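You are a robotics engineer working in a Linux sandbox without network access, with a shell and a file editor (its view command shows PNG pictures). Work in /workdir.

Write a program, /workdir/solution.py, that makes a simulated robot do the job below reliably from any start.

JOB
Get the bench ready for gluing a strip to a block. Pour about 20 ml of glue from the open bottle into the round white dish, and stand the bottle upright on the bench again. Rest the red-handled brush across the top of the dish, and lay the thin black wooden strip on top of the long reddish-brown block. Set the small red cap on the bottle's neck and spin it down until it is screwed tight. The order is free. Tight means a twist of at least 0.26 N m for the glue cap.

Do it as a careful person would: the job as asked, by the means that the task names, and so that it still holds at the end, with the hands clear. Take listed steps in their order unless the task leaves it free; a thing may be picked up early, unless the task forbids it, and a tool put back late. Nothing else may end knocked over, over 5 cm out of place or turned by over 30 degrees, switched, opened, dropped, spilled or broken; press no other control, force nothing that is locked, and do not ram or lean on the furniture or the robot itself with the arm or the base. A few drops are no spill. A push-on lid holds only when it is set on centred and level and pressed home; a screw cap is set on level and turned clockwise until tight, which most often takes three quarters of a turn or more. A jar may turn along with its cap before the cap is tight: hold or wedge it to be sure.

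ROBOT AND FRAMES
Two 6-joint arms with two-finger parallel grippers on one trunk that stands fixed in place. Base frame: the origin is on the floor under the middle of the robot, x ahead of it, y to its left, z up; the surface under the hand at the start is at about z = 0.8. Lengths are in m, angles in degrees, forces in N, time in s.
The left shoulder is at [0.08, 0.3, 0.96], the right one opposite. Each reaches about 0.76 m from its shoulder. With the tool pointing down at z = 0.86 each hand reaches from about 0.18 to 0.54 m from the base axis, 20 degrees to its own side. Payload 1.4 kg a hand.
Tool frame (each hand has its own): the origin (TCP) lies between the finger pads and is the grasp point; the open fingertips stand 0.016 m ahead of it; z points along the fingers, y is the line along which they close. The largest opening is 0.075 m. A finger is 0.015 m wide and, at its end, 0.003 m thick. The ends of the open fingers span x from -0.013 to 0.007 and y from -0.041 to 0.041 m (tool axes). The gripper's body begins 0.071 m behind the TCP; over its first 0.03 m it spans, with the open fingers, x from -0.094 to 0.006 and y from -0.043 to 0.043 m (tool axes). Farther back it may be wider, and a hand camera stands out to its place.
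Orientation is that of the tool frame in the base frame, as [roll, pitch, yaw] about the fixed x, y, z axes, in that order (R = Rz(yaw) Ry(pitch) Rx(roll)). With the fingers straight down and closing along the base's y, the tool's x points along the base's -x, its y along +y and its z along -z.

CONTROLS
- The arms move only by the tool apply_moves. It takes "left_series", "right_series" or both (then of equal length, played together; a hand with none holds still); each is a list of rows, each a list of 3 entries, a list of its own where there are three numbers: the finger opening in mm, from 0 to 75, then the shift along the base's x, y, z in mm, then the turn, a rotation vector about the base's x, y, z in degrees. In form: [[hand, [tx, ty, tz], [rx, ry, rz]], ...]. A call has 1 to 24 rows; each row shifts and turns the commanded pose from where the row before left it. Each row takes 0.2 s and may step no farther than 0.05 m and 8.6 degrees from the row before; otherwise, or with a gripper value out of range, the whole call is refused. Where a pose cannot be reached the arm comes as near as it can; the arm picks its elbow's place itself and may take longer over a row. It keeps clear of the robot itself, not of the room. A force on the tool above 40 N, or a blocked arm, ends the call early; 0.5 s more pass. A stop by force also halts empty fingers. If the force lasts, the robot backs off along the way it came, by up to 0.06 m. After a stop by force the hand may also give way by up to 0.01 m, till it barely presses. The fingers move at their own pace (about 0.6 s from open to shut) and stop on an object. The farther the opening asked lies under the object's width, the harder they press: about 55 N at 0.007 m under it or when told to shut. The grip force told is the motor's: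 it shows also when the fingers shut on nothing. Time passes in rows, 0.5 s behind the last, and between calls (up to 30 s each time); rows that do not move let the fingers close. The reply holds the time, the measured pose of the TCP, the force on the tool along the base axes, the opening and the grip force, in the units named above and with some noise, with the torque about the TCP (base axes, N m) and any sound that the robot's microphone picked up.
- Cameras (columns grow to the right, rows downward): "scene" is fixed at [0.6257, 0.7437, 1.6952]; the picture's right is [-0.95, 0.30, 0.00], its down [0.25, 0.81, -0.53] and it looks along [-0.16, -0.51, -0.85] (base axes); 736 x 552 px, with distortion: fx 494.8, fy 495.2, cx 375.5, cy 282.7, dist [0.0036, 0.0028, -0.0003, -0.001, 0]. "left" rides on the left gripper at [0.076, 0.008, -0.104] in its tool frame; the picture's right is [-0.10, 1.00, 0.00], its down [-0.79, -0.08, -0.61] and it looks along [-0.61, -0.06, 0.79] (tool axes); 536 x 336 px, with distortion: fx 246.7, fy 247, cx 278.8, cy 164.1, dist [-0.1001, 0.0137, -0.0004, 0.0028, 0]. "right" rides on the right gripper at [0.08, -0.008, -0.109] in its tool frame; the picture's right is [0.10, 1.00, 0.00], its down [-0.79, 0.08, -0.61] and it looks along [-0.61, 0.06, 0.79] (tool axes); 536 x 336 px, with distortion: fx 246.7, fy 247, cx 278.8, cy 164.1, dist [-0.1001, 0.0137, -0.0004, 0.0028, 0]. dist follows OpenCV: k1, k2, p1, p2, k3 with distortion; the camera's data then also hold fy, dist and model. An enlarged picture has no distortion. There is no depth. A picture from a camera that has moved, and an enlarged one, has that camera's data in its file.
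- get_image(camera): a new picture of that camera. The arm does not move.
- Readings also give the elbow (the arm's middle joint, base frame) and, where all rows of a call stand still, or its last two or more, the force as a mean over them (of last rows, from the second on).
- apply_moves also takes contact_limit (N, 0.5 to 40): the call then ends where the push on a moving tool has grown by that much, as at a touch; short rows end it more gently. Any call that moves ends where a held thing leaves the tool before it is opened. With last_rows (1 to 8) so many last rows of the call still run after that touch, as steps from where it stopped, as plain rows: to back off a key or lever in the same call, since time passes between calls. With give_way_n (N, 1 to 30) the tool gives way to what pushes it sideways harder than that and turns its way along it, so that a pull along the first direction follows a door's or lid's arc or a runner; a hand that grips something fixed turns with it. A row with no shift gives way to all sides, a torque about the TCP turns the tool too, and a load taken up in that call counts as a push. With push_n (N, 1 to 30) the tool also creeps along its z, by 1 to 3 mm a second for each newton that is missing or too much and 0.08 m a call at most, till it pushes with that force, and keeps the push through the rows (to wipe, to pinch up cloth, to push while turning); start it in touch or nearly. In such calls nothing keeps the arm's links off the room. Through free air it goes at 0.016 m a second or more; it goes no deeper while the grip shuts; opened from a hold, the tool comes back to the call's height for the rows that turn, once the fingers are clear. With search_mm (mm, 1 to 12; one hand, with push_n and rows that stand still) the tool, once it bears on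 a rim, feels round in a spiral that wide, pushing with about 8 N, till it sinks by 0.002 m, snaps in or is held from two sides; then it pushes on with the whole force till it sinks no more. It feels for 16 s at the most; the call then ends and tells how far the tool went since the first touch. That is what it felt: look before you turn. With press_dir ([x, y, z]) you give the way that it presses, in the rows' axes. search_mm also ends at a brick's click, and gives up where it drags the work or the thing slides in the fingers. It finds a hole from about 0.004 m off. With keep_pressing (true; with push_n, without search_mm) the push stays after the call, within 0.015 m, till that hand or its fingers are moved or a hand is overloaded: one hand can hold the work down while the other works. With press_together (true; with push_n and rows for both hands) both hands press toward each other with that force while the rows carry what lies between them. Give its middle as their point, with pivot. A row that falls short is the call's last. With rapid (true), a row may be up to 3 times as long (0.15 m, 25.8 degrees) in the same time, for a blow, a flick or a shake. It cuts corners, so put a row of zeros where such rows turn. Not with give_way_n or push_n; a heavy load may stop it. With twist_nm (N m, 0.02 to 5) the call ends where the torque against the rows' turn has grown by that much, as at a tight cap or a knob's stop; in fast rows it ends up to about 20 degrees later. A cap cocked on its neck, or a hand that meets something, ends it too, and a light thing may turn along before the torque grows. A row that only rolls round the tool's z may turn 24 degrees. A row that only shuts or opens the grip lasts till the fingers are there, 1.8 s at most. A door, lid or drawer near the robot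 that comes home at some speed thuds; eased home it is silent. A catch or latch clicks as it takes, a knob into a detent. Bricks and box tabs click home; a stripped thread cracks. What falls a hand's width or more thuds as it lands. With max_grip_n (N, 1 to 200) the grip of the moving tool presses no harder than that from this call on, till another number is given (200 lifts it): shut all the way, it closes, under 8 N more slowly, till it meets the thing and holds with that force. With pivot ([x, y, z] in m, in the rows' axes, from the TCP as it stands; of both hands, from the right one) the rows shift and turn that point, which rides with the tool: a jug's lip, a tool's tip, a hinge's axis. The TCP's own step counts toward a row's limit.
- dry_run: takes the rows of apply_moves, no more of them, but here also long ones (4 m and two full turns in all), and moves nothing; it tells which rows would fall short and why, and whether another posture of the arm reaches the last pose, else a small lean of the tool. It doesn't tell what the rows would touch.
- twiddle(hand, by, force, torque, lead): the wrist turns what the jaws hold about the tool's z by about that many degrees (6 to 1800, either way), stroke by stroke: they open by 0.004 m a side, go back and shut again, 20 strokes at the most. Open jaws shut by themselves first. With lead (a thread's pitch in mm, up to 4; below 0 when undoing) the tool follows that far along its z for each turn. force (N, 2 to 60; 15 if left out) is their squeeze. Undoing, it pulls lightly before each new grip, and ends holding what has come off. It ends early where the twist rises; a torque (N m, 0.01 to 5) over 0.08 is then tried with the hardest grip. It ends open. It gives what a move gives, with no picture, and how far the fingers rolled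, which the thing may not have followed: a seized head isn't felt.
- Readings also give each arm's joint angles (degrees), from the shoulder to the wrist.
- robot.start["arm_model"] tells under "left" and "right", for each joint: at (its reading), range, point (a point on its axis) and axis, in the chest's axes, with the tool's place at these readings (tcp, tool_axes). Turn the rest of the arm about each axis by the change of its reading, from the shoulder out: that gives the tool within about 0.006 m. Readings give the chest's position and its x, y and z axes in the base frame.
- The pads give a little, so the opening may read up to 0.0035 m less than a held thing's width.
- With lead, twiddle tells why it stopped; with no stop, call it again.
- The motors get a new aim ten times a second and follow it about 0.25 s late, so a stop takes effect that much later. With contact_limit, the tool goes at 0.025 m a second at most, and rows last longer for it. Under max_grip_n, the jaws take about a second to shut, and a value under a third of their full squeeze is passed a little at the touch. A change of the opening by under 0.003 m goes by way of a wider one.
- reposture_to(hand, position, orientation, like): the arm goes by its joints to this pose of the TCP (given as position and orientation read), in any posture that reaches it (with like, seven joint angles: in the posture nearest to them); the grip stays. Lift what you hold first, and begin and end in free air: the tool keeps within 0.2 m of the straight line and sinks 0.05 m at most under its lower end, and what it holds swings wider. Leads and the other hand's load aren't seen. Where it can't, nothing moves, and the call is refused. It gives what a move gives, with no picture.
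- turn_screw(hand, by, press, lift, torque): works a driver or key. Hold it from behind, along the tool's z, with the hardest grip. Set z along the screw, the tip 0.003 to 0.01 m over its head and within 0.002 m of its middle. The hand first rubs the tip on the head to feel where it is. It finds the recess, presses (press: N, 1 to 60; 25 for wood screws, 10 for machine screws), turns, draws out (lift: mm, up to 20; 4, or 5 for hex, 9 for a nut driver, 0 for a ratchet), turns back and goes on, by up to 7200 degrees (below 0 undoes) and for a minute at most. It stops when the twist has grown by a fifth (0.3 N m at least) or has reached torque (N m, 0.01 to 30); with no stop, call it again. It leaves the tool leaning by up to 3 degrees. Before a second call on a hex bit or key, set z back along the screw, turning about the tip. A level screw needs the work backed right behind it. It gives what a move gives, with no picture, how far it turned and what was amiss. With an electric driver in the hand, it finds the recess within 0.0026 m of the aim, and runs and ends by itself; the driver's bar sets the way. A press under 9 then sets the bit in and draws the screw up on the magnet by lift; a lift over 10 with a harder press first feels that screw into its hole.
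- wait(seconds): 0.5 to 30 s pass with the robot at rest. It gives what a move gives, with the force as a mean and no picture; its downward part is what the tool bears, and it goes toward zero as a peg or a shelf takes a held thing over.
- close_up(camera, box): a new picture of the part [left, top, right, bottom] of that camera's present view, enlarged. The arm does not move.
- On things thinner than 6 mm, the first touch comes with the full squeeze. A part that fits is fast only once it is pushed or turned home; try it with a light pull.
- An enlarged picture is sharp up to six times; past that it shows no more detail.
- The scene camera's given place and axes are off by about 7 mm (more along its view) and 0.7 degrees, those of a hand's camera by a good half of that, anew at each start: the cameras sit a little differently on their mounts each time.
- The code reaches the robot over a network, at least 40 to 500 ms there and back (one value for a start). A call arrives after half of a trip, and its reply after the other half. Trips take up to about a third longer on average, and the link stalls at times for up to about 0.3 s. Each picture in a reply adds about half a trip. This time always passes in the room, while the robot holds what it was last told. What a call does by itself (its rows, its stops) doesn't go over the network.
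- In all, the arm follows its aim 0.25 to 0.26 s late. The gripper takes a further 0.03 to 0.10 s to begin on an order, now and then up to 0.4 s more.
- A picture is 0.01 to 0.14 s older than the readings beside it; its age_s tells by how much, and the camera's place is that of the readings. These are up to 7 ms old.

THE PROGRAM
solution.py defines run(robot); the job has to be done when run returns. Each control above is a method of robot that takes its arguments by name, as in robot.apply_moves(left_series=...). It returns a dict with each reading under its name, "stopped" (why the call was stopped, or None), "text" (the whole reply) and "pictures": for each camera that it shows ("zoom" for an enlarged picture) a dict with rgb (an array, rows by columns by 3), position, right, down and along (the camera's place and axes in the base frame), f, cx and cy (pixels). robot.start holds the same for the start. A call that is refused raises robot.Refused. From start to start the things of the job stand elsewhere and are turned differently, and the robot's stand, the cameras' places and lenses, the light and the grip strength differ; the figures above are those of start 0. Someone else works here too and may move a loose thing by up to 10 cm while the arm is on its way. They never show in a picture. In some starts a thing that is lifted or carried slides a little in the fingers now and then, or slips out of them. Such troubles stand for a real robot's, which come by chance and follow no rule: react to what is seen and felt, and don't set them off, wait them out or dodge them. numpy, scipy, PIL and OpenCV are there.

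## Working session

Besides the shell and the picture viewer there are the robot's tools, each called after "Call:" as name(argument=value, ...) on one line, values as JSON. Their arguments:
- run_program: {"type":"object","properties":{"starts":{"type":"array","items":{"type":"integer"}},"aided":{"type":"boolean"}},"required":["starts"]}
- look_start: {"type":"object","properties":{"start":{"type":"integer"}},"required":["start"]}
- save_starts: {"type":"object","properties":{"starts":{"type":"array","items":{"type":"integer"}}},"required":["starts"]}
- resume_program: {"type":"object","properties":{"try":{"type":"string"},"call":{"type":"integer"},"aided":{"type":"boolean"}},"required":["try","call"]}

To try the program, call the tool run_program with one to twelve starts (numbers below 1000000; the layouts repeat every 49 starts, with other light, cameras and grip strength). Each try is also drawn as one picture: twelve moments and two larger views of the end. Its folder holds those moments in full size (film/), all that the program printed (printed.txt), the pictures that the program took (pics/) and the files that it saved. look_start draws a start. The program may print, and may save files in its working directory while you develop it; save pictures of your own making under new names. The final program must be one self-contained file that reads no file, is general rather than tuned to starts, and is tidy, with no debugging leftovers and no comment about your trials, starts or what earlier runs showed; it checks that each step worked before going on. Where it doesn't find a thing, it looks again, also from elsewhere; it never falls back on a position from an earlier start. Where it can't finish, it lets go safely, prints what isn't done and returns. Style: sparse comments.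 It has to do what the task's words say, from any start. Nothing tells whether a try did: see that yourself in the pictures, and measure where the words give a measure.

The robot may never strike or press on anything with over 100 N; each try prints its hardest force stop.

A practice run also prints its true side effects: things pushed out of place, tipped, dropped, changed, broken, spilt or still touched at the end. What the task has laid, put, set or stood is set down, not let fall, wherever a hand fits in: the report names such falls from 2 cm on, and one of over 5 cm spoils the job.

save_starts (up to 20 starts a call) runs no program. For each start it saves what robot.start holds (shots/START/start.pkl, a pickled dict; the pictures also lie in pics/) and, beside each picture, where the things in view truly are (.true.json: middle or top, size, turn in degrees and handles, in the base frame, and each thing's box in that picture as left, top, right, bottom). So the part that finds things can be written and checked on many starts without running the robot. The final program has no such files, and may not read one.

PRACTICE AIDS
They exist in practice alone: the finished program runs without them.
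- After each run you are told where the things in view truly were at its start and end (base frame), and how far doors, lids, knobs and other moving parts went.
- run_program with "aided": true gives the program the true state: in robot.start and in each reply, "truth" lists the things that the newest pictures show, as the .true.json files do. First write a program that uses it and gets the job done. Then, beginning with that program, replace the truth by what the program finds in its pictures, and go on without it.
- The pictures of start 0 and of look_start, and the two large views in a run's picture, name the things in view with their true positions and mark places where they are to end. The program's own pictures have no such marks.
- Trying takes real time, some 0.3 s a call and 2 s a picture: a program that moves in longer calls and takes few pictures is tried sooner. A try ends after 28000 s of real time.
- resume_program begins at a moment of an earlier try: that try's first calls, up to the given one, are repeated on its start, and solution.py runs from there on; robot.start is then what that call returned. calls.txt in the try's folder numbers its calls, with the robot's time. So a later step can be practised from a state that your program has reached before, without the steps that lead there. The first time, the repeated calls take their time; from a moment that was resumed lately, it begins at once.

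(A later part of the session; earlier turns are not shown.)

View /workdir/dev/v.png

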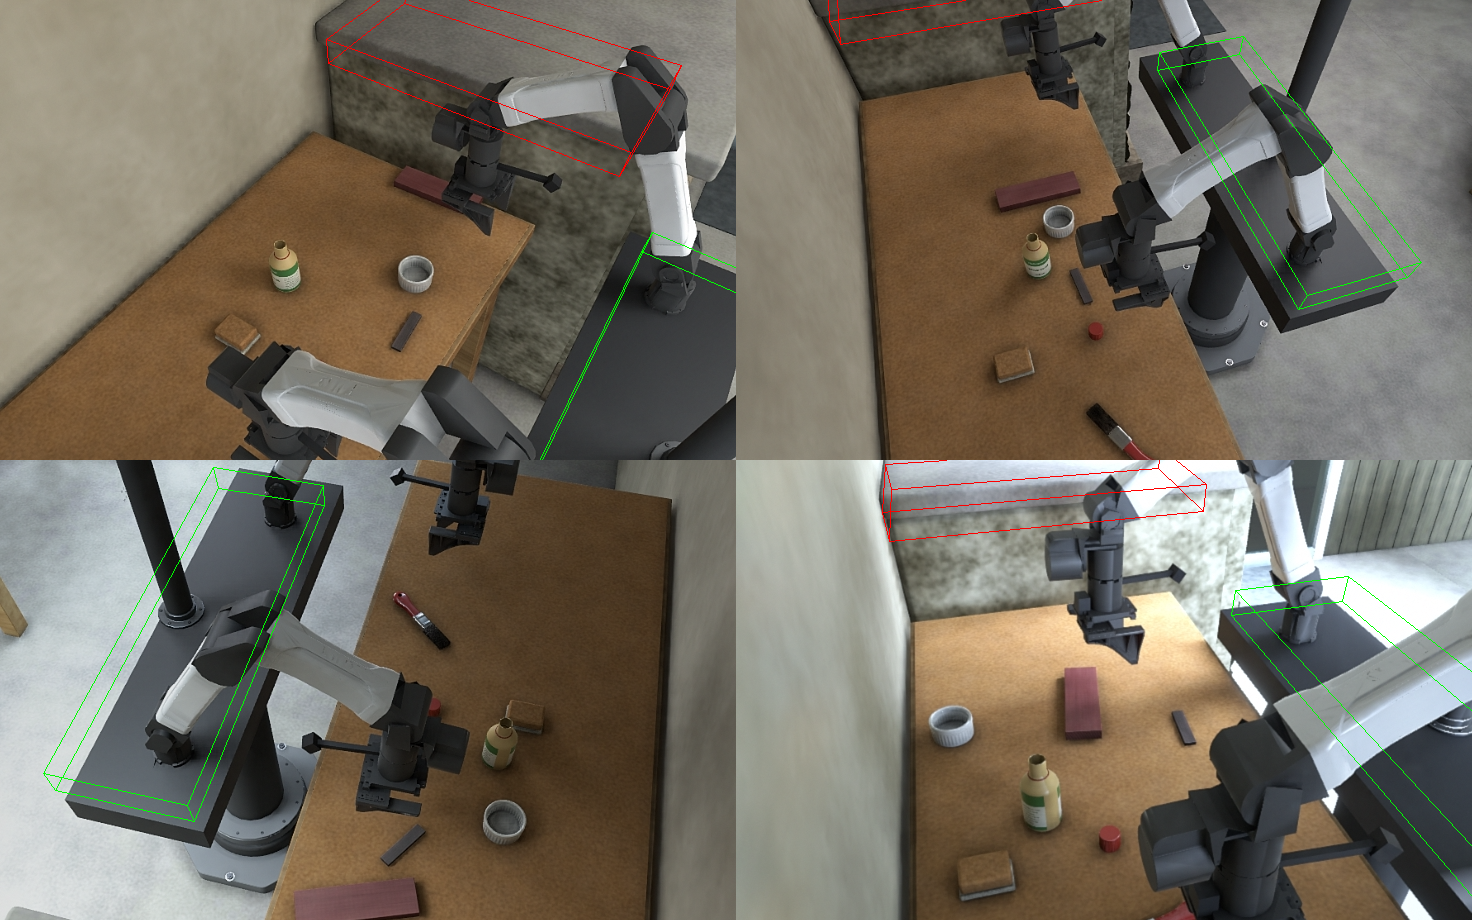

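```bash
cd /workdir; ls -la . src dev runs; cat src/a_geom.py
```

```text
.:
total 40
drwxr-xr-x  8 agent agent 4096 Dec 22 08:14 .
drwxr-xr-x 22 root  root  4096 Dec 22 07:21 ..
drwxr-xr-x  2 agent agent 4096 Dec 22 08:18 dev
drwxr-xr-x  2 agent agent 4096 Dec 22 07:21 pics
drwxr-xr-x  7 agent agent 4096 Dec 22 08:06 runs
drwxr-xr-x 42 agent agent 4096 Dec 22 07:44 shots
-rw-r--r--  1 agent agent 4756 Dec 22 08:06 solution.py
drwxr-xr-x  2 agent agent 4096 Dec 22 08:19 src
drwxr-xr-x  3 agent agent 4096 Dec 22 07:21 start0

dev:
total 15248
drwxr-xr-x 2 agent agent    4096 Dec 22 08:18 .
drwxr-xr-x 8 agent agent    4096 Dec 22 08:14 ..
-rw-r--r-- 1 agent agent     825 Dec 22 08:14 ba1.py
-rw-r--r-- 1 agent agent    2338 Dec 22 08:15 ba2.py
-rw-r--r-- 1 agent agent    1128 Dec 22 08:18 ba3.py
-rw-r--r-- 1 agent agent  307843 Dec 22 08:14 ba_005_start0.pkl
-rw-r--r-- 1 agent agent  302179 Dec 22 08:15 ba_005_start1.pkl
-rw-r--r-- 1 agent agent    2623 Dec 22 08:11 colors.py
-rw-r--r-- 1 agent agent    2616 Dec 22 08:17 det1.py
-rw-r--r-- 1 agent agent    1822 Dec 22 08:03 fit1.py
-rw-r--r-- 1 agent agent    3431 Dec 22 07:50 kin0.py
-rw-r--r-- 1 agent agent     214 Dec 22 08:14 lib.py
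-rw-r--r-- 1 agent agent 3124137 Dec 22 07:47 m0.png
-rw-r--r-- 1 agent agent 3196284 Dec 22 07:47 m12.png
-rw-r--r-- 1 agent agent 3135525 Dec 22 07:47 m24.png
-rw-r--r-- 1 agent agent 1067463 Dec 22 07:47 m36.png
-rw-r--r-- 1 agent agent    1166 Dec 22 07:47 mont.py
-rw-r--r-- 1 agent agent     888 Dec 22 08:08 rect.py
-rw-r--r-- 1 agent agent   11754 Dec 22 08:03 reg.txt
-rw-r--r-- 1 agent agent     883 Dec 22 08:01 reg1.py
-rw-r--r-- 1 agent agent  225183 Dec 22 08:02 reg_005_start0.pkl
-rw-r--r-- 1 agent agent  227690 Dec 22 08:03 reg_005_start1.pkl
-rw-r--r-- 1 agent agent 1952953 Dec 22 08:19 v.png
-rw-r--r-- 1 agent agent 1988048 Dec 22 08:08 v2.png
-rw-r--r-- 1 agent agent    3381 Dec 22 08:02 vis0.py

runs:
total 28
drwxr-xr-x 7 agent agent 4096 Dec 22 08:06 .
drwxr-xr-x 8 agent agent 4096 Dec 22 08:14 ..
drwxr-xr-x 3 agent agent 4096 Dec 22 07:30 002_start1
drwxr-xr-x 4 agent agent 4096 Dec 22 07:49 004_start0
drwxr-xr-x 4 agent agent 4096 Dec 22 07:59 005_start0
drwxr-xr-x 4 agent agent 4096 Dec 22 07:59 005_start1
drwxr-xr-x 4 agent agent 4096 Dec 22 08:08 006_start0

src:
total 48
drwxr-xr-x 2 agent agent  4096 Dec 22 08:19 .
drwxr-xr-x 8 agent agent  4096 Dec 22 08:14 ..
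-rw-r--r-- 1 agent agent  5287 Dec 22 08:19 a_geom.py
-rw-r--r-- 1 agent agent  9845 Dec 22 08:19 b_view.py
-rw-r--r-- 1 agent agent  3661 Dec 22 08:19 c_body.py
-rw-r--r-- 1 agent agent 12532 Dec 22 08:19 d_things.py
"""Pour glue into the dish, cap the bottle, lay the strip on the block and rest the brush on the dish.

The arms' readings are off by degrees, so the bench's cork is mapped first and every
hand picture is located on that map. Things are found by fitting their shapes to the pictures.
"""
import cv2
import numpy as np
from scipy.optimize import least_squares
from scipy.spatial.transform import Rotation

DEG = np.pi / 180
BENCH = 0.8
UP = np.array([0.0, 0.0, 1.0])


class Trouble(Exception):
    """A step could not be done as planned."""


# ---------------------------------------------------------------- geometry

def turn(axis, angle):
    angle = np.asarray(angle, float)
    i, j = (axis + 1) % 3, (axis + 2) % 3
    R = np.zeros(angle.shape + (3, 3))
    R[..., axis, axis] = 1
    R[..., i, i] = R[..., j, j] = np.cos(angle)
    R[..., j, i] = np.sin(angle)
    R[..., i, j] = -R[..., j, i]
    return R


def rx(angle):
    return turn(0, angle)


def ry(angle):
    return turn(1, angle)


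def rz(angle):
    return turn(2, angle)


def pose(R=np.eye(3), p=(0, 0, 0)):
    R, p = np.asarray(R, float), np.asarray(p, float)
    T = np.zeros(np.broadcast_shapes(R.shape[:-2], p.shape[:-1]) + (4, 4))
    T[..., :3, :3], T[..., :3, 3], T[..., 3, 3] = R, p, 1
    return T


def inv(T):
    R = np.swapaxes(T[..., :3, :3], -1, -2)
    return pose(R, -(R @ T[..., :3, 3:])[..., 0])


def carry(T, points):
    return np.asarray(points) @ np.swapaxes(T[..., :3, :3], -1, -2) + T[..., None, :3, 3]


def shifted(T, by):
    return pose(p=by) @ T


def rotvec(R):
    return Rotation.from_matrix(R).as_rotvec()


def spin(vector):
    return Rotation.from_rotvec(vector).as_matrix()


def nudge(x):
    return pose(spin(x[..., 3:]), x[..., :3])


def gap(A, B):
    """Distance and angle between poses."""
    trace = np.einsum("...ij,...ij", A[..., :3, :3], B[..., :3, :3])
    return (np.linalg.norm(A[..., :3, 3] - B[..., :3, 3], axis=-1),
            np.arccos(np.clip((trace - 1) / 2, -1, 1)))


def blend(A, B, t):
    t = np.asarray(t, float)[:, None]
    R = spin(t * rotvec(B[:3, :3] @ A[:3, :3].T)) @ A[:3, :3]
    return pose(R, A[:3, 3] + t * (B[:3, 3] - A[:3, 3]))


def standing(x, y, yaw=0.0, z=BENCH):
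    x, y, z = np.broadcast_arrays(x, y, z)
    return pose(rz(yaw), np.stack([x, y, z], -1))


def heading(T):
    return np.arctan2(T[..., 1, 0], T[..., 0, 0])


def lean(T):
    return np.arccos(np.clip(T[..., 2, 2], -1, 1))


def wrap(angle):
    return (angle + np.pi) % (2 * np.pi) - np.pi


def unit(v):
    return v / np.maximum(np.linalg.norm(v, axis=-1, keepdims=True), 1e-12)


def mesh(*axes):
    return [a.ravel() for a in np.meshgrid(*axes, indexing="ij")]


def pointing(azimuth, tilt, side=0.0):
    """Tool axes: fingers down, swung by tilt toward azimuth (camera behind for tilt > 0)."""
    return rz(azimuth) @ rx(side) @ ry(np.pi - np.asarray(tilt, float))


# ---------------------------------------------------------------- kinematics

SIDE = {"left": 1, "right": -1}
UPPER_ARM, FOREARM, WRIST, ELBOW_BEND = 0.264, 0.2522, 0.074, 13.76 * DEG
TOOL = np.array([0.044, 0.0, 0.1665])
LOW = np.array([-110, -85, 24, -88, -88, -118]) * DEG
HIGH = np.array([110, 115, 172, 88, 88, 118]) * DEG


def arm_base(hand):
    return np.array([0.06, 0.3 * SIDE[hand], 0.96])


def links(hand, q):
    """Shoulder, elbow, wrist pitch joint, wrist centre, wrist link axes and tool pose."""
    q = np.moveaxis(np.asarray(q, float), -1, 0)
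    R = rz(q[0])
    shoulder = arm_base(hand) + 0.02 * R[..., 0]
    elbow = shoulder + UPPER_ARM * (R @ ry(q[1]))[..., 2]
    pitch = elbow + FOREARM * (R @ ry(q[1] + q[2] - ELBOW_BEND))[..., 2]
    W = R @ ry(q[1] + q[2] + q[3])
    centre = pitch + WRIST * W[..., 2]
    R = W @ rx(q[4]) @ rz(q[5])
    return shoulder, elbow, pitch, centre, W, pose(R, centre + R @ TOOL)


def fk(hand, q):
    return links(hand, q)[-1]


def ik(hand, T):
    """Joint angles; out of reach, the elbow comes out straight and so beyond its limit."""
    w = T[..., :3, 3] - T[..., :3, :3] @ TOOL - arm_base(hand)
    q0 = np.arctan2(w[..., 1], w[..., 0])
    M = rz(-q0) @ T[..., :3, :3]
    s = np.arctan2(M[..., 0, 2], M[..., 2, 2])
    s = np.where(s < -np.pi / 2, s + 2 * np.pi, s)
    r = np.hypot(w[..., 0], w[..., 1]) - 0.02 - WRIST * np.sin(s)
    z = w[..., 2] - WRIST * np.cos(s)
    c = np.clip((r * r + z * z - UPPER_ARM ** 2 - FOREARM ** 2) / (2 * UPPER_ARM * FOREARM), -1, 1)
    e = np.arccos(c)
    q1 = np.arctan2(r, z) - np.arctan2(FOREARM * np.sin(e), UPPER_ARM + FOREARM * c)
    q2 = e + ELBOW_BEND
    return np.stack([q0, q1, q2, s - q1 - q2, -np.arcsin(np.clip(M[..., 1, 2], -1, 1)),
                     np.arctan2(M[..., 1, 0], M[..., 1, 1])], -1)


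def slack(q):
    return np.minimum(q - LOW, HIGH - q).min(-1)


def read_pose(reply, hand):
    R = Rotation.from_euler("xyz", reply[hand + "_orientation"], degrees=True).as_matrix()
    return pose(R, reply[hand + "_position"])


def read_joints(reply, hand):
    q = ik(hand, read_pose(reply, hand))
    if q[2] > ELBOW_BEND + 6 * DEG and abs(q[4]) < 84 * DEG:
        return q
    a, s = np.array(reply[hand + "_joint angles"])[[0, 1, 3, 4, 5, 6]] * DEG, -SIDE[hand]
    return np.array([s * a[0], a[1], a[2], a[3], s * (a[4] - np.pi / 2), s * a[5]])
```

```bash
cd /workdir; cat src/b_view.py src/c_body.py
```

```text
# ---------------------------------------------------------------- pictures

def ramp(x, zero, one):
    return np.clip((x - zero) / (one - zero), 0, 1)


def sample(image, uv):
    flat = np.asarray(uv, np.float32).reshape(-1, 2)
    count = len(flat)
    flat = np.vstack([flat, np.zeros((-count % 512 or 512, 2), np.float32)]).reshape(-1, 512, 2)
    out = cv2.remap(image, flat, None, cv2.INTER_LINEAR, borderMode=cv2.BORDER_REPLICATE)
    return out.reshape((-1,) + image.shape[2:])[:count].reshape(uv.shape[:-1] + image.shape[2:])


def fill(shape, polygons):
    mask = np.zeros(shape, np.uint8)
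    for polygon in polygons:
        points = np.clip(polygon, -2e4, 2e4).astype(np.float32)
        cv2.fillConvexPoly(mask, np.round(cv2.convexHull(points) * 8).astype(np.int32), 1, shift=3)
    return mask


def grow(mask, pixels):
    size = 2 * abs(int(pixels)) + 1
    kernel = cv2.getStructuringElement(cv2.MORPH_ELLIPSE, (size, size))
    return (cv2.dilate if pixels > 0 else cv2.erode)(mask.astype(np.uint8), kernel) > 0


def camera_pose(picture):
    u, _, vt = np.linalg.svd(np.array([picture["right"], picture["down"], picture["along"]], float).T)
    return pose(u @ vt, picture["position"])


class View:
    """A picture with its lens and the best estimate of where it was taken."""

    def __init__(self, picture, T, cork=None):
        self.rgb = np.asarray(picture["rgb"])
        self.shape = self.rgb.shape[:2]
        self.f = np.array([picture["f"], picture.get("fy", picture["f"])], float)
        self.c = np.array([picture["cx"], picture["cy"]], float) - 0.5
        self.dist = np.array(picture.get("dist", np.zeros(5)), float)
        self.T = T
        self.hidden = np.zeros(self.shape, bool)
        self.located = False
        smooth = cv2.GaussianBlur(self.rgb.astype(np.float32), (0, 0), 0.8) + 4
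        self.tone = np.dstack([np.log(smooth[..., 0] / smooth[..., 1]), np.log(smooth[..., 1] / smooth[..., 2]),
                               np.log(smooth.mean(-1))])
        self.cork = self.cork_tone() if cork is None else cork
        self.maps = {}

    def cork_tone(self):
        tone = self.tone[::3, ::3].reshape(-1, 3)
        tone = tone[(tone[:, 0] > 0.05) & (tone[:, 0] < 0.5) & (tone[:, 1] > 0.24) & (tone[:, 1] < 0.7)]
        return np.median(tone, 0) if len(tone) > 300 else np.array([0.27, 0.41, 4.6], np.float32)

    def colour(self, name):
        """How much each pixel looks like a material, judged against the cork."""
        if name not in self.maps:
            self.maps[name] = COLOURS[name](*np.moveaxis(self.tone - self.cork, -1, 0)).astype(np.float32)
        return self.maps[name]

    def project(self, points):
        local = (np.asarray(points) - self.T[:3, 3]) @ self.T[:3, :3]
        depth = np.maximum(local[..., 2], 1e-3)
        x, y = local[..., 0] / depth, local[..., 1] / depth
        if self.dist.any():
            k1, k2, p1, p2, k3 = self.dist
            r2 = np.minimum(x * x + y * y, 3.0)
            k = 1 + r2 * (k1 + r2 * (k2 + r2 * k3))
            u, v = np.clip(x, -2, 2), np.clip(y, -2, 2)
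            x, y = x * k + 2 * p1 * u * v + p2 * (r2 + 2 * u * u), y * k + p1 * (r2 + 2 * v * v) + 2 * p2 * u * v
        return np.stack([x, y], -1) * self.f + self.c

    def rays(self, uv):
        xy = (np.asarray(uv, float).reshape(-1, 1, 2) - self.c) / self.f
        if self.dist.any():
            xy = cv2.undistortPoints(xy, np.eye(3), self.dist)
        return np.c_[xy[:, 0], np.ones(len(xy))]

    def inside(self, uv, border=1):
        return ((uv >= border) & (uv <= np.array(self.shape[::-1]) - 1 - border)).all(-1)

    def shows(self, uv, border=1):
        pixel = np.clip(np.round(uv), 0, np.array(self.shape[::-1]) - 1).astype(int)
        return self.inside(uv, border) & ~self.hidden[pixel[..., 1], pixel[..., 0]]

    def scale(self, point):
        """Pixels per metre at a point."""
        return self.f[0] / max((point - self.T[:3, 3]) @ self.T[:3, 2], 0.03)


def on_plane(T, rays, z=BENCH):
    d = rays @ T[:3, :3].T
    return T[:3, 3] + d * ((z - T[2, 3]) / np.minimum(d[:, 2], -1e-3))[:, None]


COLOURS = {
    "cork": lambda a, b, l: ramp(abs(a), 0.13, 0.07) * ramp(b, -0.22, -0.12) * ramp(b, 0.3, 0.2),
    "red": lambda a, b, l: ramp(a, 0.16, 0.36) * ramp(b, -0.05, -0.14),
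    "maroon": lambda a, b, l: ramp(a, -0.17, -0.07) * ramp(a, 0.45, 0.32) * ramp(b, -0.2, -0.3),
    "dark": lambda a, b, l: ramp(a, -0.04, -0.13) * ramp(b, -0.14, -0.26) * ramp(l, 0.3, 0.0),
    "black": lambda a, b, l: ramp(a, -0.02, -0.1) * ramp(b, -0.08, -0.18) * ramp(l, -0.1, -0.5),
    "grey": lambda a, b, l: ramp(a, -0.06, -0.15) * ramp(a, -0.5, -0.42) * ramp(b, -0.12, -0.22),
    "green": lambda a, b, l: ramp(a, -0.38, -0.52) * ramp(b, -0.42, -0.3),
    "label": lambda a, b, l: ramp(a, -0.08, -0.17),
    "cream": lambda a, b, l: ramp(a, -0.04, -0.1) * ramp(a, -0.36, -0.26) * ramp(b, -0.26, -0.16),
}


class BenchMap:
    """The cork's grain seen from above, a millimetre to a cell."""
    ORIGIN, CELL, SHAPE = np.array([0.1, -0.8]), 0.001, (900, 1720)
    HALF = 17

    def __init__(self):
        self.grain = np.zeros(self.SHAPE, np.float32)
        self.known = np.zeros(self.SHAPE, bool)

    def flatten(self, view, reach):
        height, width = view.shape
        u, v = mesh(np.linspace(0, width - 1, 12), np.linspace(0, height - 1, 12))
        seen = on_plane(view.T, view.rays(np.c_[u, v]))[:, :2]
        seen = np.clip(seen, view.T[:2, 3] - reach, view.T[:2, 3] + reach)
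        low = np.clip((seen.min(0) - self.ORIGIN) / self.CELL, 0, np.array(self.SHAPE) - 60).astype(int)
        high = np.clip((seen.max(0) - self.ORIGIN) / self.CELL, low + 60, self.SHAPE).astype(int)
        i, j = np.mgrid[low[0]:high[0], low[1]:high[1]]
        points = np.dstack([self.ORIGIN[0] + i * self.CELL, self.ORIGIN[1] + j * self.CELL, np.full(i.shape, BENCH)])
        uv = view.project(points).astype(np.float32)
        away = points - view.T[:3, 3]
        distance = np.linalg.norm(away, axis=-1)
        good = view.inside(uv) & (distance < reach) & (-away[..., 2] > 0.24 * distance)
        cork = cv2.GaussianBlur(view.colour("cork") * ~view.hidden, (0, 0), 1)
        weight = grow(good & (cv2.remap(cork, uv, None, cv2.INTER_LINEAR) > 0.6), -3).astype(np.float32)
        fine = max(view.scale(points[good].mean(0)) * self.CELL if good.any() else 1, 0.6)
        light = cv2.GaussianBlur(np.log(view.rgb.sum(-1, dtype=np.float32) + 10), (0, 0), 0.5 * fine)
        light = cv2.remap(light, uv, None, cv2.INTER_LINEAR)

        def mean(image, sigma):
            return cv2.GaussianBlur(image * weight, (0, 0), sigma) / (cv2.GaussianBlur(weight, (0, 0), sigma) + 1e-3)
        grain = mean(light, 1) - mean(light, 5)
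        return low, grain / (np.sqrt(mean(grain * grain, 7)) + 2e-3) * weight, weight > 0

    def add(self, view, reach):
        (i, j), grain, good = self.flatten(view, reach)
        area = np.s_[i:i + grain.shape[0], j:j + grain.shape[1]]
        fresh = good & ~self.known[area]
        self.grain[area][fresh] = grain[fresh]
        self.known[area] |= good

    def match(self, view, search):
        """Rays of the view and the map's points that show the same grain."""
        low, grain, good = self.flatten(view, 0.5)
        h, far = self.HALF, self.HALF + search
        cover = cv2.blur(good.astype(np.float32), (2 * h + 1, 2 * h + 1), borderType=cv2.BORDER_CONSTANT)
        stride = int(np.clip(np.sqrt((cover > 0.8).sum() / 90), 9, 40))
        pairs = []
        for i, j in np.argwhere(cover[::stride, ::stride] > 0.8) * stride:
            m, n = low + (i, j)
            if min(i, j) < h or i + h >= good.shape[0] or j + h >= good.shape[1]:
                continue
            if min(m, n) < far or m + far >= self.SHAPE[0] or n + far >= self.SHAPE[1]:
                continue
            c = cv2.matchTemplate(self.grain[m - far:m + far + 1, n - far:n + far + 1] + 1e-2,
                                  grain[i - h:i + h + 1, j - h:j + h + 1], cv2.TM_CCORR_NORMED)
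            _, peak, _, (x, y) = cv2.minMaxLoc(c)
            if peak > 0.5 and 0 < x < 2 * search and 0 < y < 2 * search:
                dy = 0.5 * (c[y - 1, x] - c[y + 1, x]) / min(c[y - 1, x] - 2 * peak + c[y + 1, x], -1e-6)
                dx = 0.5 * (c[y, x - 1] - c[y, x + 1]) / min(c[y, x - 1] - 2 * peak + c[y, x + 1], -1e-6)
                pairs.append([m, n, m + y + dy - search, n + x + dx - search])
        if len(pairs) < 10:
            return None
        here, there = (self.ORIGIN + np.array(pairs).reshape(-1, 2, 2) * self.CELL).transpose(1, 0, 2)
        inliers = cv2.findHomography(here, there, cv2.RANSAC, 0.0025 if search > 8 else 0.001, maxIters=4000)[1]
        if inliers is None or inliers.sum() < max(10, 0.3 * len(here)):
            return None
        keep = inliers[:, 0] > 0
        here, there = (np.c_[p[keep], np.full(keep.sum(), BENCH)] for p in (here, there))
        rays = (here - view.T[:3, 3]) @ view.T[:3, :3]
        return rays / rays[:, 2:], there

    def locate(self, view, search):
        """Correct the view's pose; returns the matches, or None and leaves it as it was."""
        guess = view.T
        trust = np.repeat([0.2 / (search * self.CELL), 0.07 / (search * self.CELL)], 3)
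        for radius in (search, 5) if search < 20 else (search, 8, 4):
            found = self.match(view, radius)
            if found is None:
                view.T = guess
                return None
            rays, points = found
            fit = least_squares(lambda x: np.r_[(on_plane(guess @ nudge(x), rays) - points)[:, :2].ravel() * 1e3,
                                                x * trust * 10], np.zeros(6), x_scale=0.01, loss="soft_l1", f_scale=0.5)
            view.T = guess @ nudge(fit.x)
        view.located = True
        return found


# ---------------------------------------------------------------- the robot's shape

# Slices of a finger: z, far edge in x, thickness. Its near edge is at x = 0.007.
FINGER = np.array([[16, -7, 3], [8, -15, 4.5], [0, -23, 6], [-8, -31, 8.5], [-19, -42, 13], [-32, -56, 19],
                   [-46, -94, 25], [-64, -94, 25]]) / 1000
TIP = np.array([0.0065, 0.0017, 0.0157])


def box(x, y, z):
    return np.stack(mesh(x, y, z), -1) / 1000


def gripper_parts(opening):
    """Convex pieces of the hand in the tool frame."""
    parts = [box([-94, 4], [-46, 46], [-88, -64]), box([-76, -12], [-31, 31], [-200, -88]),
             box([-94, 7], [-opening * 500 - 25, opening * 500 + 25], [-72, -57])]
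    for side in (1, -1):
        slices = [[[x, side * (opening / 2 + y), z] for x in (0.007, far) for y in (0, thick)] for z, far, thick in FINGER]
        parts += [np.array(a + b) for a, b in zip(slices, slices[1:])]
    return parts


def gripper_spheres(opening):
    spheres = []
    for z, far, thick in FINGER:
        count = int((0.007 - far) / (0.007 + 0.2 * (0.016 - z))) + 2
        spheres += [[x, side * (opening / 2 + y), z, 0] for side in (1, -1) for x in np.linspace(far, 0.007, count)
                    for y in ((0, thick) if z < 0.01 else (thick / 2,))]
    spheres += [[x, y, -0.076, 0.012] for x in (-0.08, -0.055, -0.03, -0.006) for y in (-0.036, -0.012, 0.012, 0.036)]
    spheres += [[-0.044, 0, z, 0.031] for z in (-0.105, -0.13, -0.155, -0.178)] + [[-0.082, 0, -0.1, 0.018]]
    spheres += [[x, 0, -0.12, 0.011] for x in (0.0, 0.02, 0.04, 0.06)]
    return np.array(spheres)


def arm_spheres(hand, q, opening, lens):
    """Centres (per posture) and radii of spheres that cover the arm; the fingertips come first."""
    shoulder, elbow, pitch, centre, W, T = links(hand, q)
    local = np.vstack([gripper_spheres(opening), np.r_[lens + [0.007, 0, -0.009], 0.019]])
    axis = -W[..., 0] * np.sign(W[..., 2, 2:] * 0 + 1)
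    rest = [(centre + 0.05 * axis, 0.035), (centre + 0.066 * axis, 0.035), ((centre + pitch) / 2, 0.036), (pitch, 0.042)]
    rest += [(elbow + t * (pitch - elbow), 0.046) for t in (0, 0.2, 0.4, 0.6, 0.8)]
    rest += [(shoulder + t * (elbow - shoulder), 0.045) for t in (0, 0.33, 0.66)]
    centres = np.concatenate([carry(T, local[:, :3]), np.stack([c for c, _ in rest], -2)], -2)
    return centres, np.r_[local[:, 3], [r for _, r in rest]]


def find_fingertips(views, expected):
    """Pixels of the two open fingertips: what stays dark while the cork passes behind."""
    warm = []
    for view in views:
        level = view.rgb[..., 0].astype(np.float32) - view.rgb[..., 2]
        cork = view.colour("cork")
        around = cv2.GaussianBlur(level * cork, (0, 0), 12) / (cv2.GaussianBlur(cork, (0, 0), 12) + 0.01)
        near = cv2.GaussianBlur(cork, (0, 0), 12) > 0.15
        warm.append(np.where(near, np.clip(level / np.maximum(around, 15), 0, 1), np.nan).astype(np.float32))
    warm = np.sort(np.nan_to_num(warm), 0)[-2 if len(views) > 2 else -1:].mean(0)
    tips = []
    for u, v in np.round(expected).astype(int):
        patch = cv2.resize(warm[v - 30:v + 45, u - 35:u + 35], None, fx=4, fy=4, interpolation=cv2.INTER_CUBIC)
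        count, labels, stats, _ = cv2.connectedComponentsWithStats((patch < 0.5).astype(np.uint8))
        if count < 2:
            return None
        rows, columns = np.nonzero(labels == 1 + np.argmax(stats[1:, 4]))
        top = rows <= rows.min() + 5
        if rows.min() == 0 or np.ptp(columns[top]) > 40:
            return None
        tips.append([u - 35 + (columns[top].mean() - 1.5) / 4, v - 30 + (rows.min() - 2) / 4])
    return np.array(tips)
```

```bash
cd /workdir; cat src/d_things.py; cat dev/lib.py; cat dev/ba3.py
```

```text
# ---------------------------------------------------------------- the things

def lathe(*rings, count=28):
    angle = np.arange(count) * 2 * np.pi / count
    return np.vstack([np.c_[r * np.cos(angle), r * np.sin(angle), np.full(count, z)] for r, z in rings]) / 1000


def slab(outline, z):
    return np.array([[x, side * y, h] for x, y in outline for side in (1, -1) for h in z]) / 1000


def facing_up(x, y, z):
    points = box(x, y, [z])
    return points, np.tile(UP, (len(points), 1))


def facing_out(*rings):
    points = lathe(*rings, count=14)
    return points, unit(points * [1, 1, 0])


def sides(x, y, z):
    along, across = np.linspace(-0.8, 0.8, 5) * x, np.linspace(-0.8, 0.8, 5) * y
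    return (np.vstack([box(along, [-y], [z]), box(along, [y], [z]), box([-x], across, [z]), box([x], across, [z])]),
            np.repeat([[0, -1.0, 0], [0, 1, 0], [-1, 0, 0], [1, 0, 0]], 5, 0))


class Thing:
    """Convex parts (for outlines), colour probes (for finding) and a size; x is its length."""

    def __init__(self, name, size, symmetry, parts, probes, seed):
        self.name, self.size, self.symmetry = name, np.array(size) / 1000, symmetry * DEG
        self.parts, self.probes = parts, probes
        self.seed = seed[0], np.array(seed[1]) / 1000
        self.round = symmetry == 0
        self.T = None
        x, y, z = size[0] / 2, size[1] / 2, size[2]
        self.fence = facing_out((x + 5, 0)) if self.round else sides(x + 5, y + 5, 0)
        self.skin = np.vstack([part for _, part in parts]) if self.round else box(
            np.linspace(-x, x, int(x / 7) + 1), [-y, y], [0, z])

    def distance(self, points, T=None):
        local = carry(inv(self.T if T is None else T), points)
        height = abs(local[..., 2] - self.size[2] / 2) - self.size[2] / 2
        if self.round:
            radius = self.size[0] / 2
            if self.name == "bottle":
                radius = np.interp(local[..., 2], [0.07, 0.091], [radius, 0.0145])
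            out = [np.hypot(local[..., 0], local[..., 1]) - radius, height]
        else:
            out = [abs(local[..., 0]) - self.size[0] / 2, abs(local[..., 1]) - self.size[1] / 2, height]
        return np.linalg.norm(np.maximum(out, 0), axis=0) + np.minimum(np.max(out, 0), 0)

    def silhouette(self, view, T=None):
        T = self.T if T is None else T
        if ((carry(T, self.skin) - view.T[:3, 3]) @ view.T[:3, 2]).min() < 0.02:
            return np.zeros(view.shape, bool)
        return fill(view.shape, [view.project(carry(T, part)) for _, part in self.parts]) > 0

    def score(self, view, poses, fence=True):
        """How well the colours fit at each pose, and how much of the thing is in sight there."""
        def probe(points, normals, image, cull=True):
            world = carry(poses, points)
            uv = view.project(world)
            front = (unit(view.T[:3, 3] - world) * carry(pose(poses[:, :3, :3]), normals)).sum(-1) > 0.15
            front |= not cull
            seen = front & view.shows(uv)
            return sample(image, uv), seen, front

        total, shown, count, groups = np.ones(len(poses)), 0, 0, 0
        for colour, (points, normals) in self.probes:
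            value, seen, front = probe(points, normals, view.colour(colour))
            total *= np.where(seen.any(1), (value * seen).sum(1) / np.maximum(seen.sum(1), 1) + 0.02, 0.7)
            shown, count, groups = shown + seen.sum(1), count + front.sum(1), groups + 1
        total **= 1 / groups
        if fence:
            points, normals = self.fence
            own = np.max([view.colour(colour) for colour in {colour for colour, _ in self.parts}], 0)
            low, seen_low, _ = probe(points, normals, own, False)
            high, seen_high, _ = probe(points + self.size * UP, normals, own, False)
            free = np.where(seen_low & seen_high, 1 - np.minimum(low, high), 0.75)
            total *= free.mean(1) ** 2
        return total, shown / np.maximum(count, 1)

    def edges(self, view, T, reach):
        """Outline points of the model, their image normals and the edges seen near them."""
        hulls, samples = [], []
        for _, part in self.parts:
            uv = view.project(carry(T, part)).astype(np.float32)
            hulls.append(cv2.convexHull(uv, returnPoints=False)[:, 0])
        pixels = view.scale(T[:3, 3])
        masks = [grow(fill(view.shape, [view.project(carry(T, part))]), 2) for _, part in self.parts] if len(hulls) > 1 else []
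        for k, ((colour, part), hull) in enumerate(zip(self.parts, hulls)):
            a, b = part[hull], part[np.roll(hull, -1)]
            length = np.linalg.norm(view.project(carry(T, b)) - view.project(carry(T, a)), axis=1)
            at = np.r_[0, np.cumsum(length)]
            where = np.linspace(0, at[-1], int(np.clip(at[-1] / 3, 24, 110)), endpoint=False) + 0.01
            i = np.clip(np.searchsorted(at, where) - 1, 0, len(a) - 1)
            points = a[i] + ((where - at[i]) / np.maximum(length[i], 1e-6))[:, None] * (b[i] - a[i])
            uv = view.project(carry(T, points))
            along = unit(view.project(carry(T, points + 1e-3 * unit(b[i] - a[i]))) - uv)
            normal = np.c_[along[:, 1], -along[:, 0]]
            normal *= np.sign((normal * (uv - uv.mean(0))).sum(1))[:, None]
            keep = view.shows(uv, 3) & view.shows(uv + 3 * normal) & view.shows(uv - 3 * normal)
            for j, mask in enumerate(masks):
                if j != k:
                    keep &= sample(mask.astype(np.float32), uv + 2.5 * normal) < 0.5
            if keep.any():
                samples.append((colour, points[keep], uv[keep], normal[keep]))
        rows, count = [], 0
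        steps = np.arange(-(reach * pixels + 5.5) // 1, (reach * pixels + 5.5) // 1 + 0.1, 0.5)
        for colour, points, uv, normal in samples:
            line = uv[:, None] + steps[:, None] * normal[:, None]
            rgb, own = sample(view.rgb.astype(np.float32), line), sample(view.colour(colour), line)
            slope = np.linalg.norm(rgb[:, 8:-4] - rgb[:, 4:-8], axis=-1)
            merit = slope * (own[:, :-12] + 0.05) * (1.1 - own[:, 12:]) * np.exp(-0.5 * (steps[6:-6] / steps[-1]) ** 2)
            merit *= view.shows(line[:, 6:-6])
            best = np.clip(np.argmax(merit, 1), 3, merit.shape[1] - 4)
            n = np.arange(len(best))
            around = best[:, None] + np.arange(-3, 4)
            weight = np.maximum(slope[n[:, None], around] - 0.6 * slope[n[:, None], around].max(1, keepdims=True), 0) + 1e-6
            found = (weight * steps[6:-6][around]).sum(1) / weight.sum(1)
            good = merit[n, best] > 4
            rows.append(np.c_[points, normal, uv + found[:, None] * normal][good])
            count += len(points)
        return (np.vstack(rows) if rows else np.zeros((0, 7))), count

    def refine(self, views, place, prior, reaches=(0.005, 0.002, 0.001)):
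        """Fit place(x) to the outline; prior holds the spread of each unknown. Returns pose and support."""
        x, support = np.zeros(len(prior)), 0.0
        for reach in reaches:
            data = [(view, *self.edges(view, place(x), reach)) for view in views]
            if sum(len(rows) for _, rows, _ in data) < 10:
                return place(x), 0.0

            def misfit(x):
                T = place(x)
                return np.concatenate([((view.project(carry(T, rows[:, :3])) - rows[:, 5:]) * rows[:, 3:5]).sum(1)
                                       / max(1, view.scale(T[:3, 3]) * 0.0005) for view, rows, _ in data] + [x / prior])
            fit = least_squares(misfit, x, x_scale=np.asarray(prior), loss="cauchy" if reach < 0.003 else "soft_l1", f_scale=0.8)
            x = fit.x
            support = (abs(fit.fun[:-len(x)]) < 1.6).sum() / sum(count for _, _, count in data)
        return place(x), support

    def find(self, view, z=BENCH, near=None, radius=0.15):
        """The best pose lying flat at height z, with its merit; None if the thing isn't seen."""
        colour, seed = self.seed
        v, u = np.nonzero((view.colour(colour) > 0.5) & ~view.hidden)
        if len(u) < 12:
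            return None
        thin = np.random.default_rng(0).permutation(len(u))[:20000]
        spots = on_plane(view.T, view.rays(np.c_[u, v][thin]), z + seed[2])[:, :2]
        if self.name == "bottle":
            spots += 0.022 * unit(spots - view.T[:2, 3])
        keep = (spots > [0.15, -0.7]).all(1) & (spots < [0.95, 0.85]).all(1) & (np.linalg.norm(spots - view.T[:2, 3], axis=1) < 1.6)
        if near is not None:
            keep &= np.linalg.norm(spots - near[:2], axis=1) < radius + 0.04
        cell = 0.004 if self.size[1] < 0.04 else 0.006
        spots = np.unique(np.round(spots[keep] / cell), axis=0)[:, None] * cell
        if not len(spots):
            return None
        if self.name == "felt":
            spots = np.unique(np.round((spots + box([-35, -18, 0, 18, 35], [-35, -18, 0, 18, 35], [0])[:, :2]).reshape(-1, 2) / cell), axis=0)[:, None] * cell
        yaw = np.arange(0, max(self.symmetry - 1e-6, 1e-6), 9 * DEG)
        centres = spots[::len(spots) * len(yaw) // 40000 + 1] - seed[0] * np.c_[np.cos(yaw), np.sin(yaw)]
        poses = standing(centres[..., 0], centres[..., 1], yaw, z).reshape(-1, 4, 4)
        rough = carry(poses, self.probes[0][1][0][::3]) if not self.round and self.name != "felt" else None
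        if rough is not None and len(poses) > 3000:
            poses = poses[np.argsort(-sample(view.colour(self.probes[0][0]), view.project(rough)).mean(1))[:12000]]
        score, shown = self.score(view, poses)
        score *= ramp(shown, 0.2, 0.7)
        best = None
        for _ in range(3):
            k = np.argmax(score)
            if score[k] < 0.25:
                break
            start = poses[k]
            score[np.linalg.norm(poses[:, :2, 3] - start[:2, 3], axis=1) < 0.025] = 0
            T, support = self.refine([view], lambda x: start @ standing(x[0], x[1], x[2], 0),
                                     [0.02, 0.02, 1e-3 if self.round else 0.3], (0.007, 0.004, 0.002, 0.001))
            fit, sight = self.score(view, T[None])
            merit = np.sqrt(fit[0] * support) * ramp(sight[0], 0.2, 0.7)
            if best is None or merit > best[1]:
                best = T, merit
        return best if best and best[1] > 0.5 else None


def make_things():
    bulb = [(-82.5, 3), (-80, 8), (-75, 12.5), (-66, 15), (-56, 14), (-38, 10)]
    things = [
        Thing("block", (195, 60, 18), 180, [("maroon", box([-97.5, 97.5], [-30, 30], [0, 18]))],
              [("maroon", facing_up(np.linspace(-90, 90, 7), [-23, 0, 23], 18))], ("maroon", (0, 0, 18))),
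        Thing("bottle", (53, 53, 114), 0,
              [("label", lathe((25.5, 1), (26.5, 4), (26.5, 70))), ("cream", lathe((26.5, 70), (24.5, 75), (14, 88))),
               ("cream", lathe((11.5, 88), (11.5, 114)))],
              [("green", facing_out((26.5, 52), (26.5, 66))), ("label", facing_out((26.5, 15), (26.5, 35))),
               ("cream", facing_out((22, 78), (11.5, 102)))], ("green", (0, 0, 58))),
        Thing("brush", (165, 30, 16), 360,
              [("red", slab(bulb, [4, 12])), ("red", slab([(-40, 10), (-8, 10.5)], [4, 12])),
               ("grey", slab([(-8, 13), (28, 13)], [2, 14])), ("black", slab([(28, 13), (82.5, 14)], [2, 13]))],
              [("red", facing_up([-76, -58, -48, -38, -28, -16], [-5, 0, 5], 12)), ("grey", facing_up([0, 10, 20], [-7, 0, 7], 14)),
               ("black", facing_up([38, 55, 72], [-7, 0, 7], 13))], ("red", (-45, 0, 12))),
        Thing("dish", (69, 69, 35), 0, [("grey", lathe((31, 0.5), (33, 4), (34.5, 28), (34.5, 33), (33, 35)))],
              [("grey", (lathe((31.5, 35), (18, 35), count=14), np.tile(UP, (28, 1)))), ("grey", facing_out((33, 8), (33.5, 22)))],
              ("grey", (0, 0, 35))),
        Thing("cap", (29, 29, 24), 0, [("red", lathe((14.5, 0), (14.5, 22.5), (13.5, 24)))],
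              [("red", (lathe((11, 24), (5, 24), count=8), np.tile(UP, (16, 1)))), ("red", facing_out((14.5, 4), (14.5, 14)))],
              ("red", (0, 0, 20))),
        Thing("strip", (89, 20, 7), 180, [("dark", box([-44.5, 44.5], [-10, 10], [0, 7]))],
              [("dark", facing_up(np.linspace(-40, 40, 7), [-6, 0, 6], 7))], ("dark", (0, 0, 7))),
        Thing("felt", (70, 50, 30), 180, [("grey", box([-35, 35], [-25, 25], [0, 8]))],
              [("grey", sides(35, 25, 4)), ("cork", facing_up([-22, 0, 22], [-14, 14], 30))], ("grey", (0, 0, 4))),
    ]
    return {thing.name: thing for thing in things}


import glob, pickle, json, time, sys
import numpy as np
np.set_printoptions(precision=2,suppress=True,linewidth=200)
for _f in sorted(glob.glob('/workdir/src/[a-y]_*.py')): exec(compile(open(_f).read(),_f,'exec'))
from lib import *
from scipy.sparse import lil_matrix
for run in sys.argv[1:]:
    S,out=pickle.load(open(f'ba_{run}.pkl','rb')); out=out[::2]
    for o in out: o['sr']=(o['pts']-S[:3,3])@S[:3,:3]; o['sr']/=o['sr'][:,2:]
    def res(x):
        r=[]
        for i,o in enumerate(out):
            k=x[6+4*(o['h']=='right'):][:4]; ry_=o['rays']*[1+k[0],1+k[0],1]; ry_[:,:2]*=1+k[3]*(ry_[:,:2]**2).sum(1,keepdims=True); ry_=ry_+[k[1],k[2],0]
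            r.append((on_plane(o['T']@nudge(x[14+6*i:][:6]),ry_)-on_plane(S@nudge(x[:6]),o['sr']))[:,:2].ravel()*1e3)
        return np.concatenate(r+[x[:6]*10])
    n=14+6*len(out); m=len(res(np.zeros(n))); sp=lil_matrix((m,n),dtype=int); sp[:,:14]=1; a=0
    for i,o in enumerate(out): sp[a:a+2*len(o['rays']),14+6*i:20+6*i]=1; a+=2*len(o['rays'])
    x=np.zeros(n)
    from scipy.optimize._numdiff import approx_derivative
    for it in range(4):
        J=approx_derivative(res,x,sparsity=sp,method='2-point').toarray(); x-=np.linalg.lstsq(J,res(x),rcond=None)[0]
    print(run,'rms',res(x).std(),'df% dcx dcy dk1',x[6:14].reshape(2,4)*[100,247,247,100],'scene',x[:3]*1e3,x[3:6]/DEG)
```

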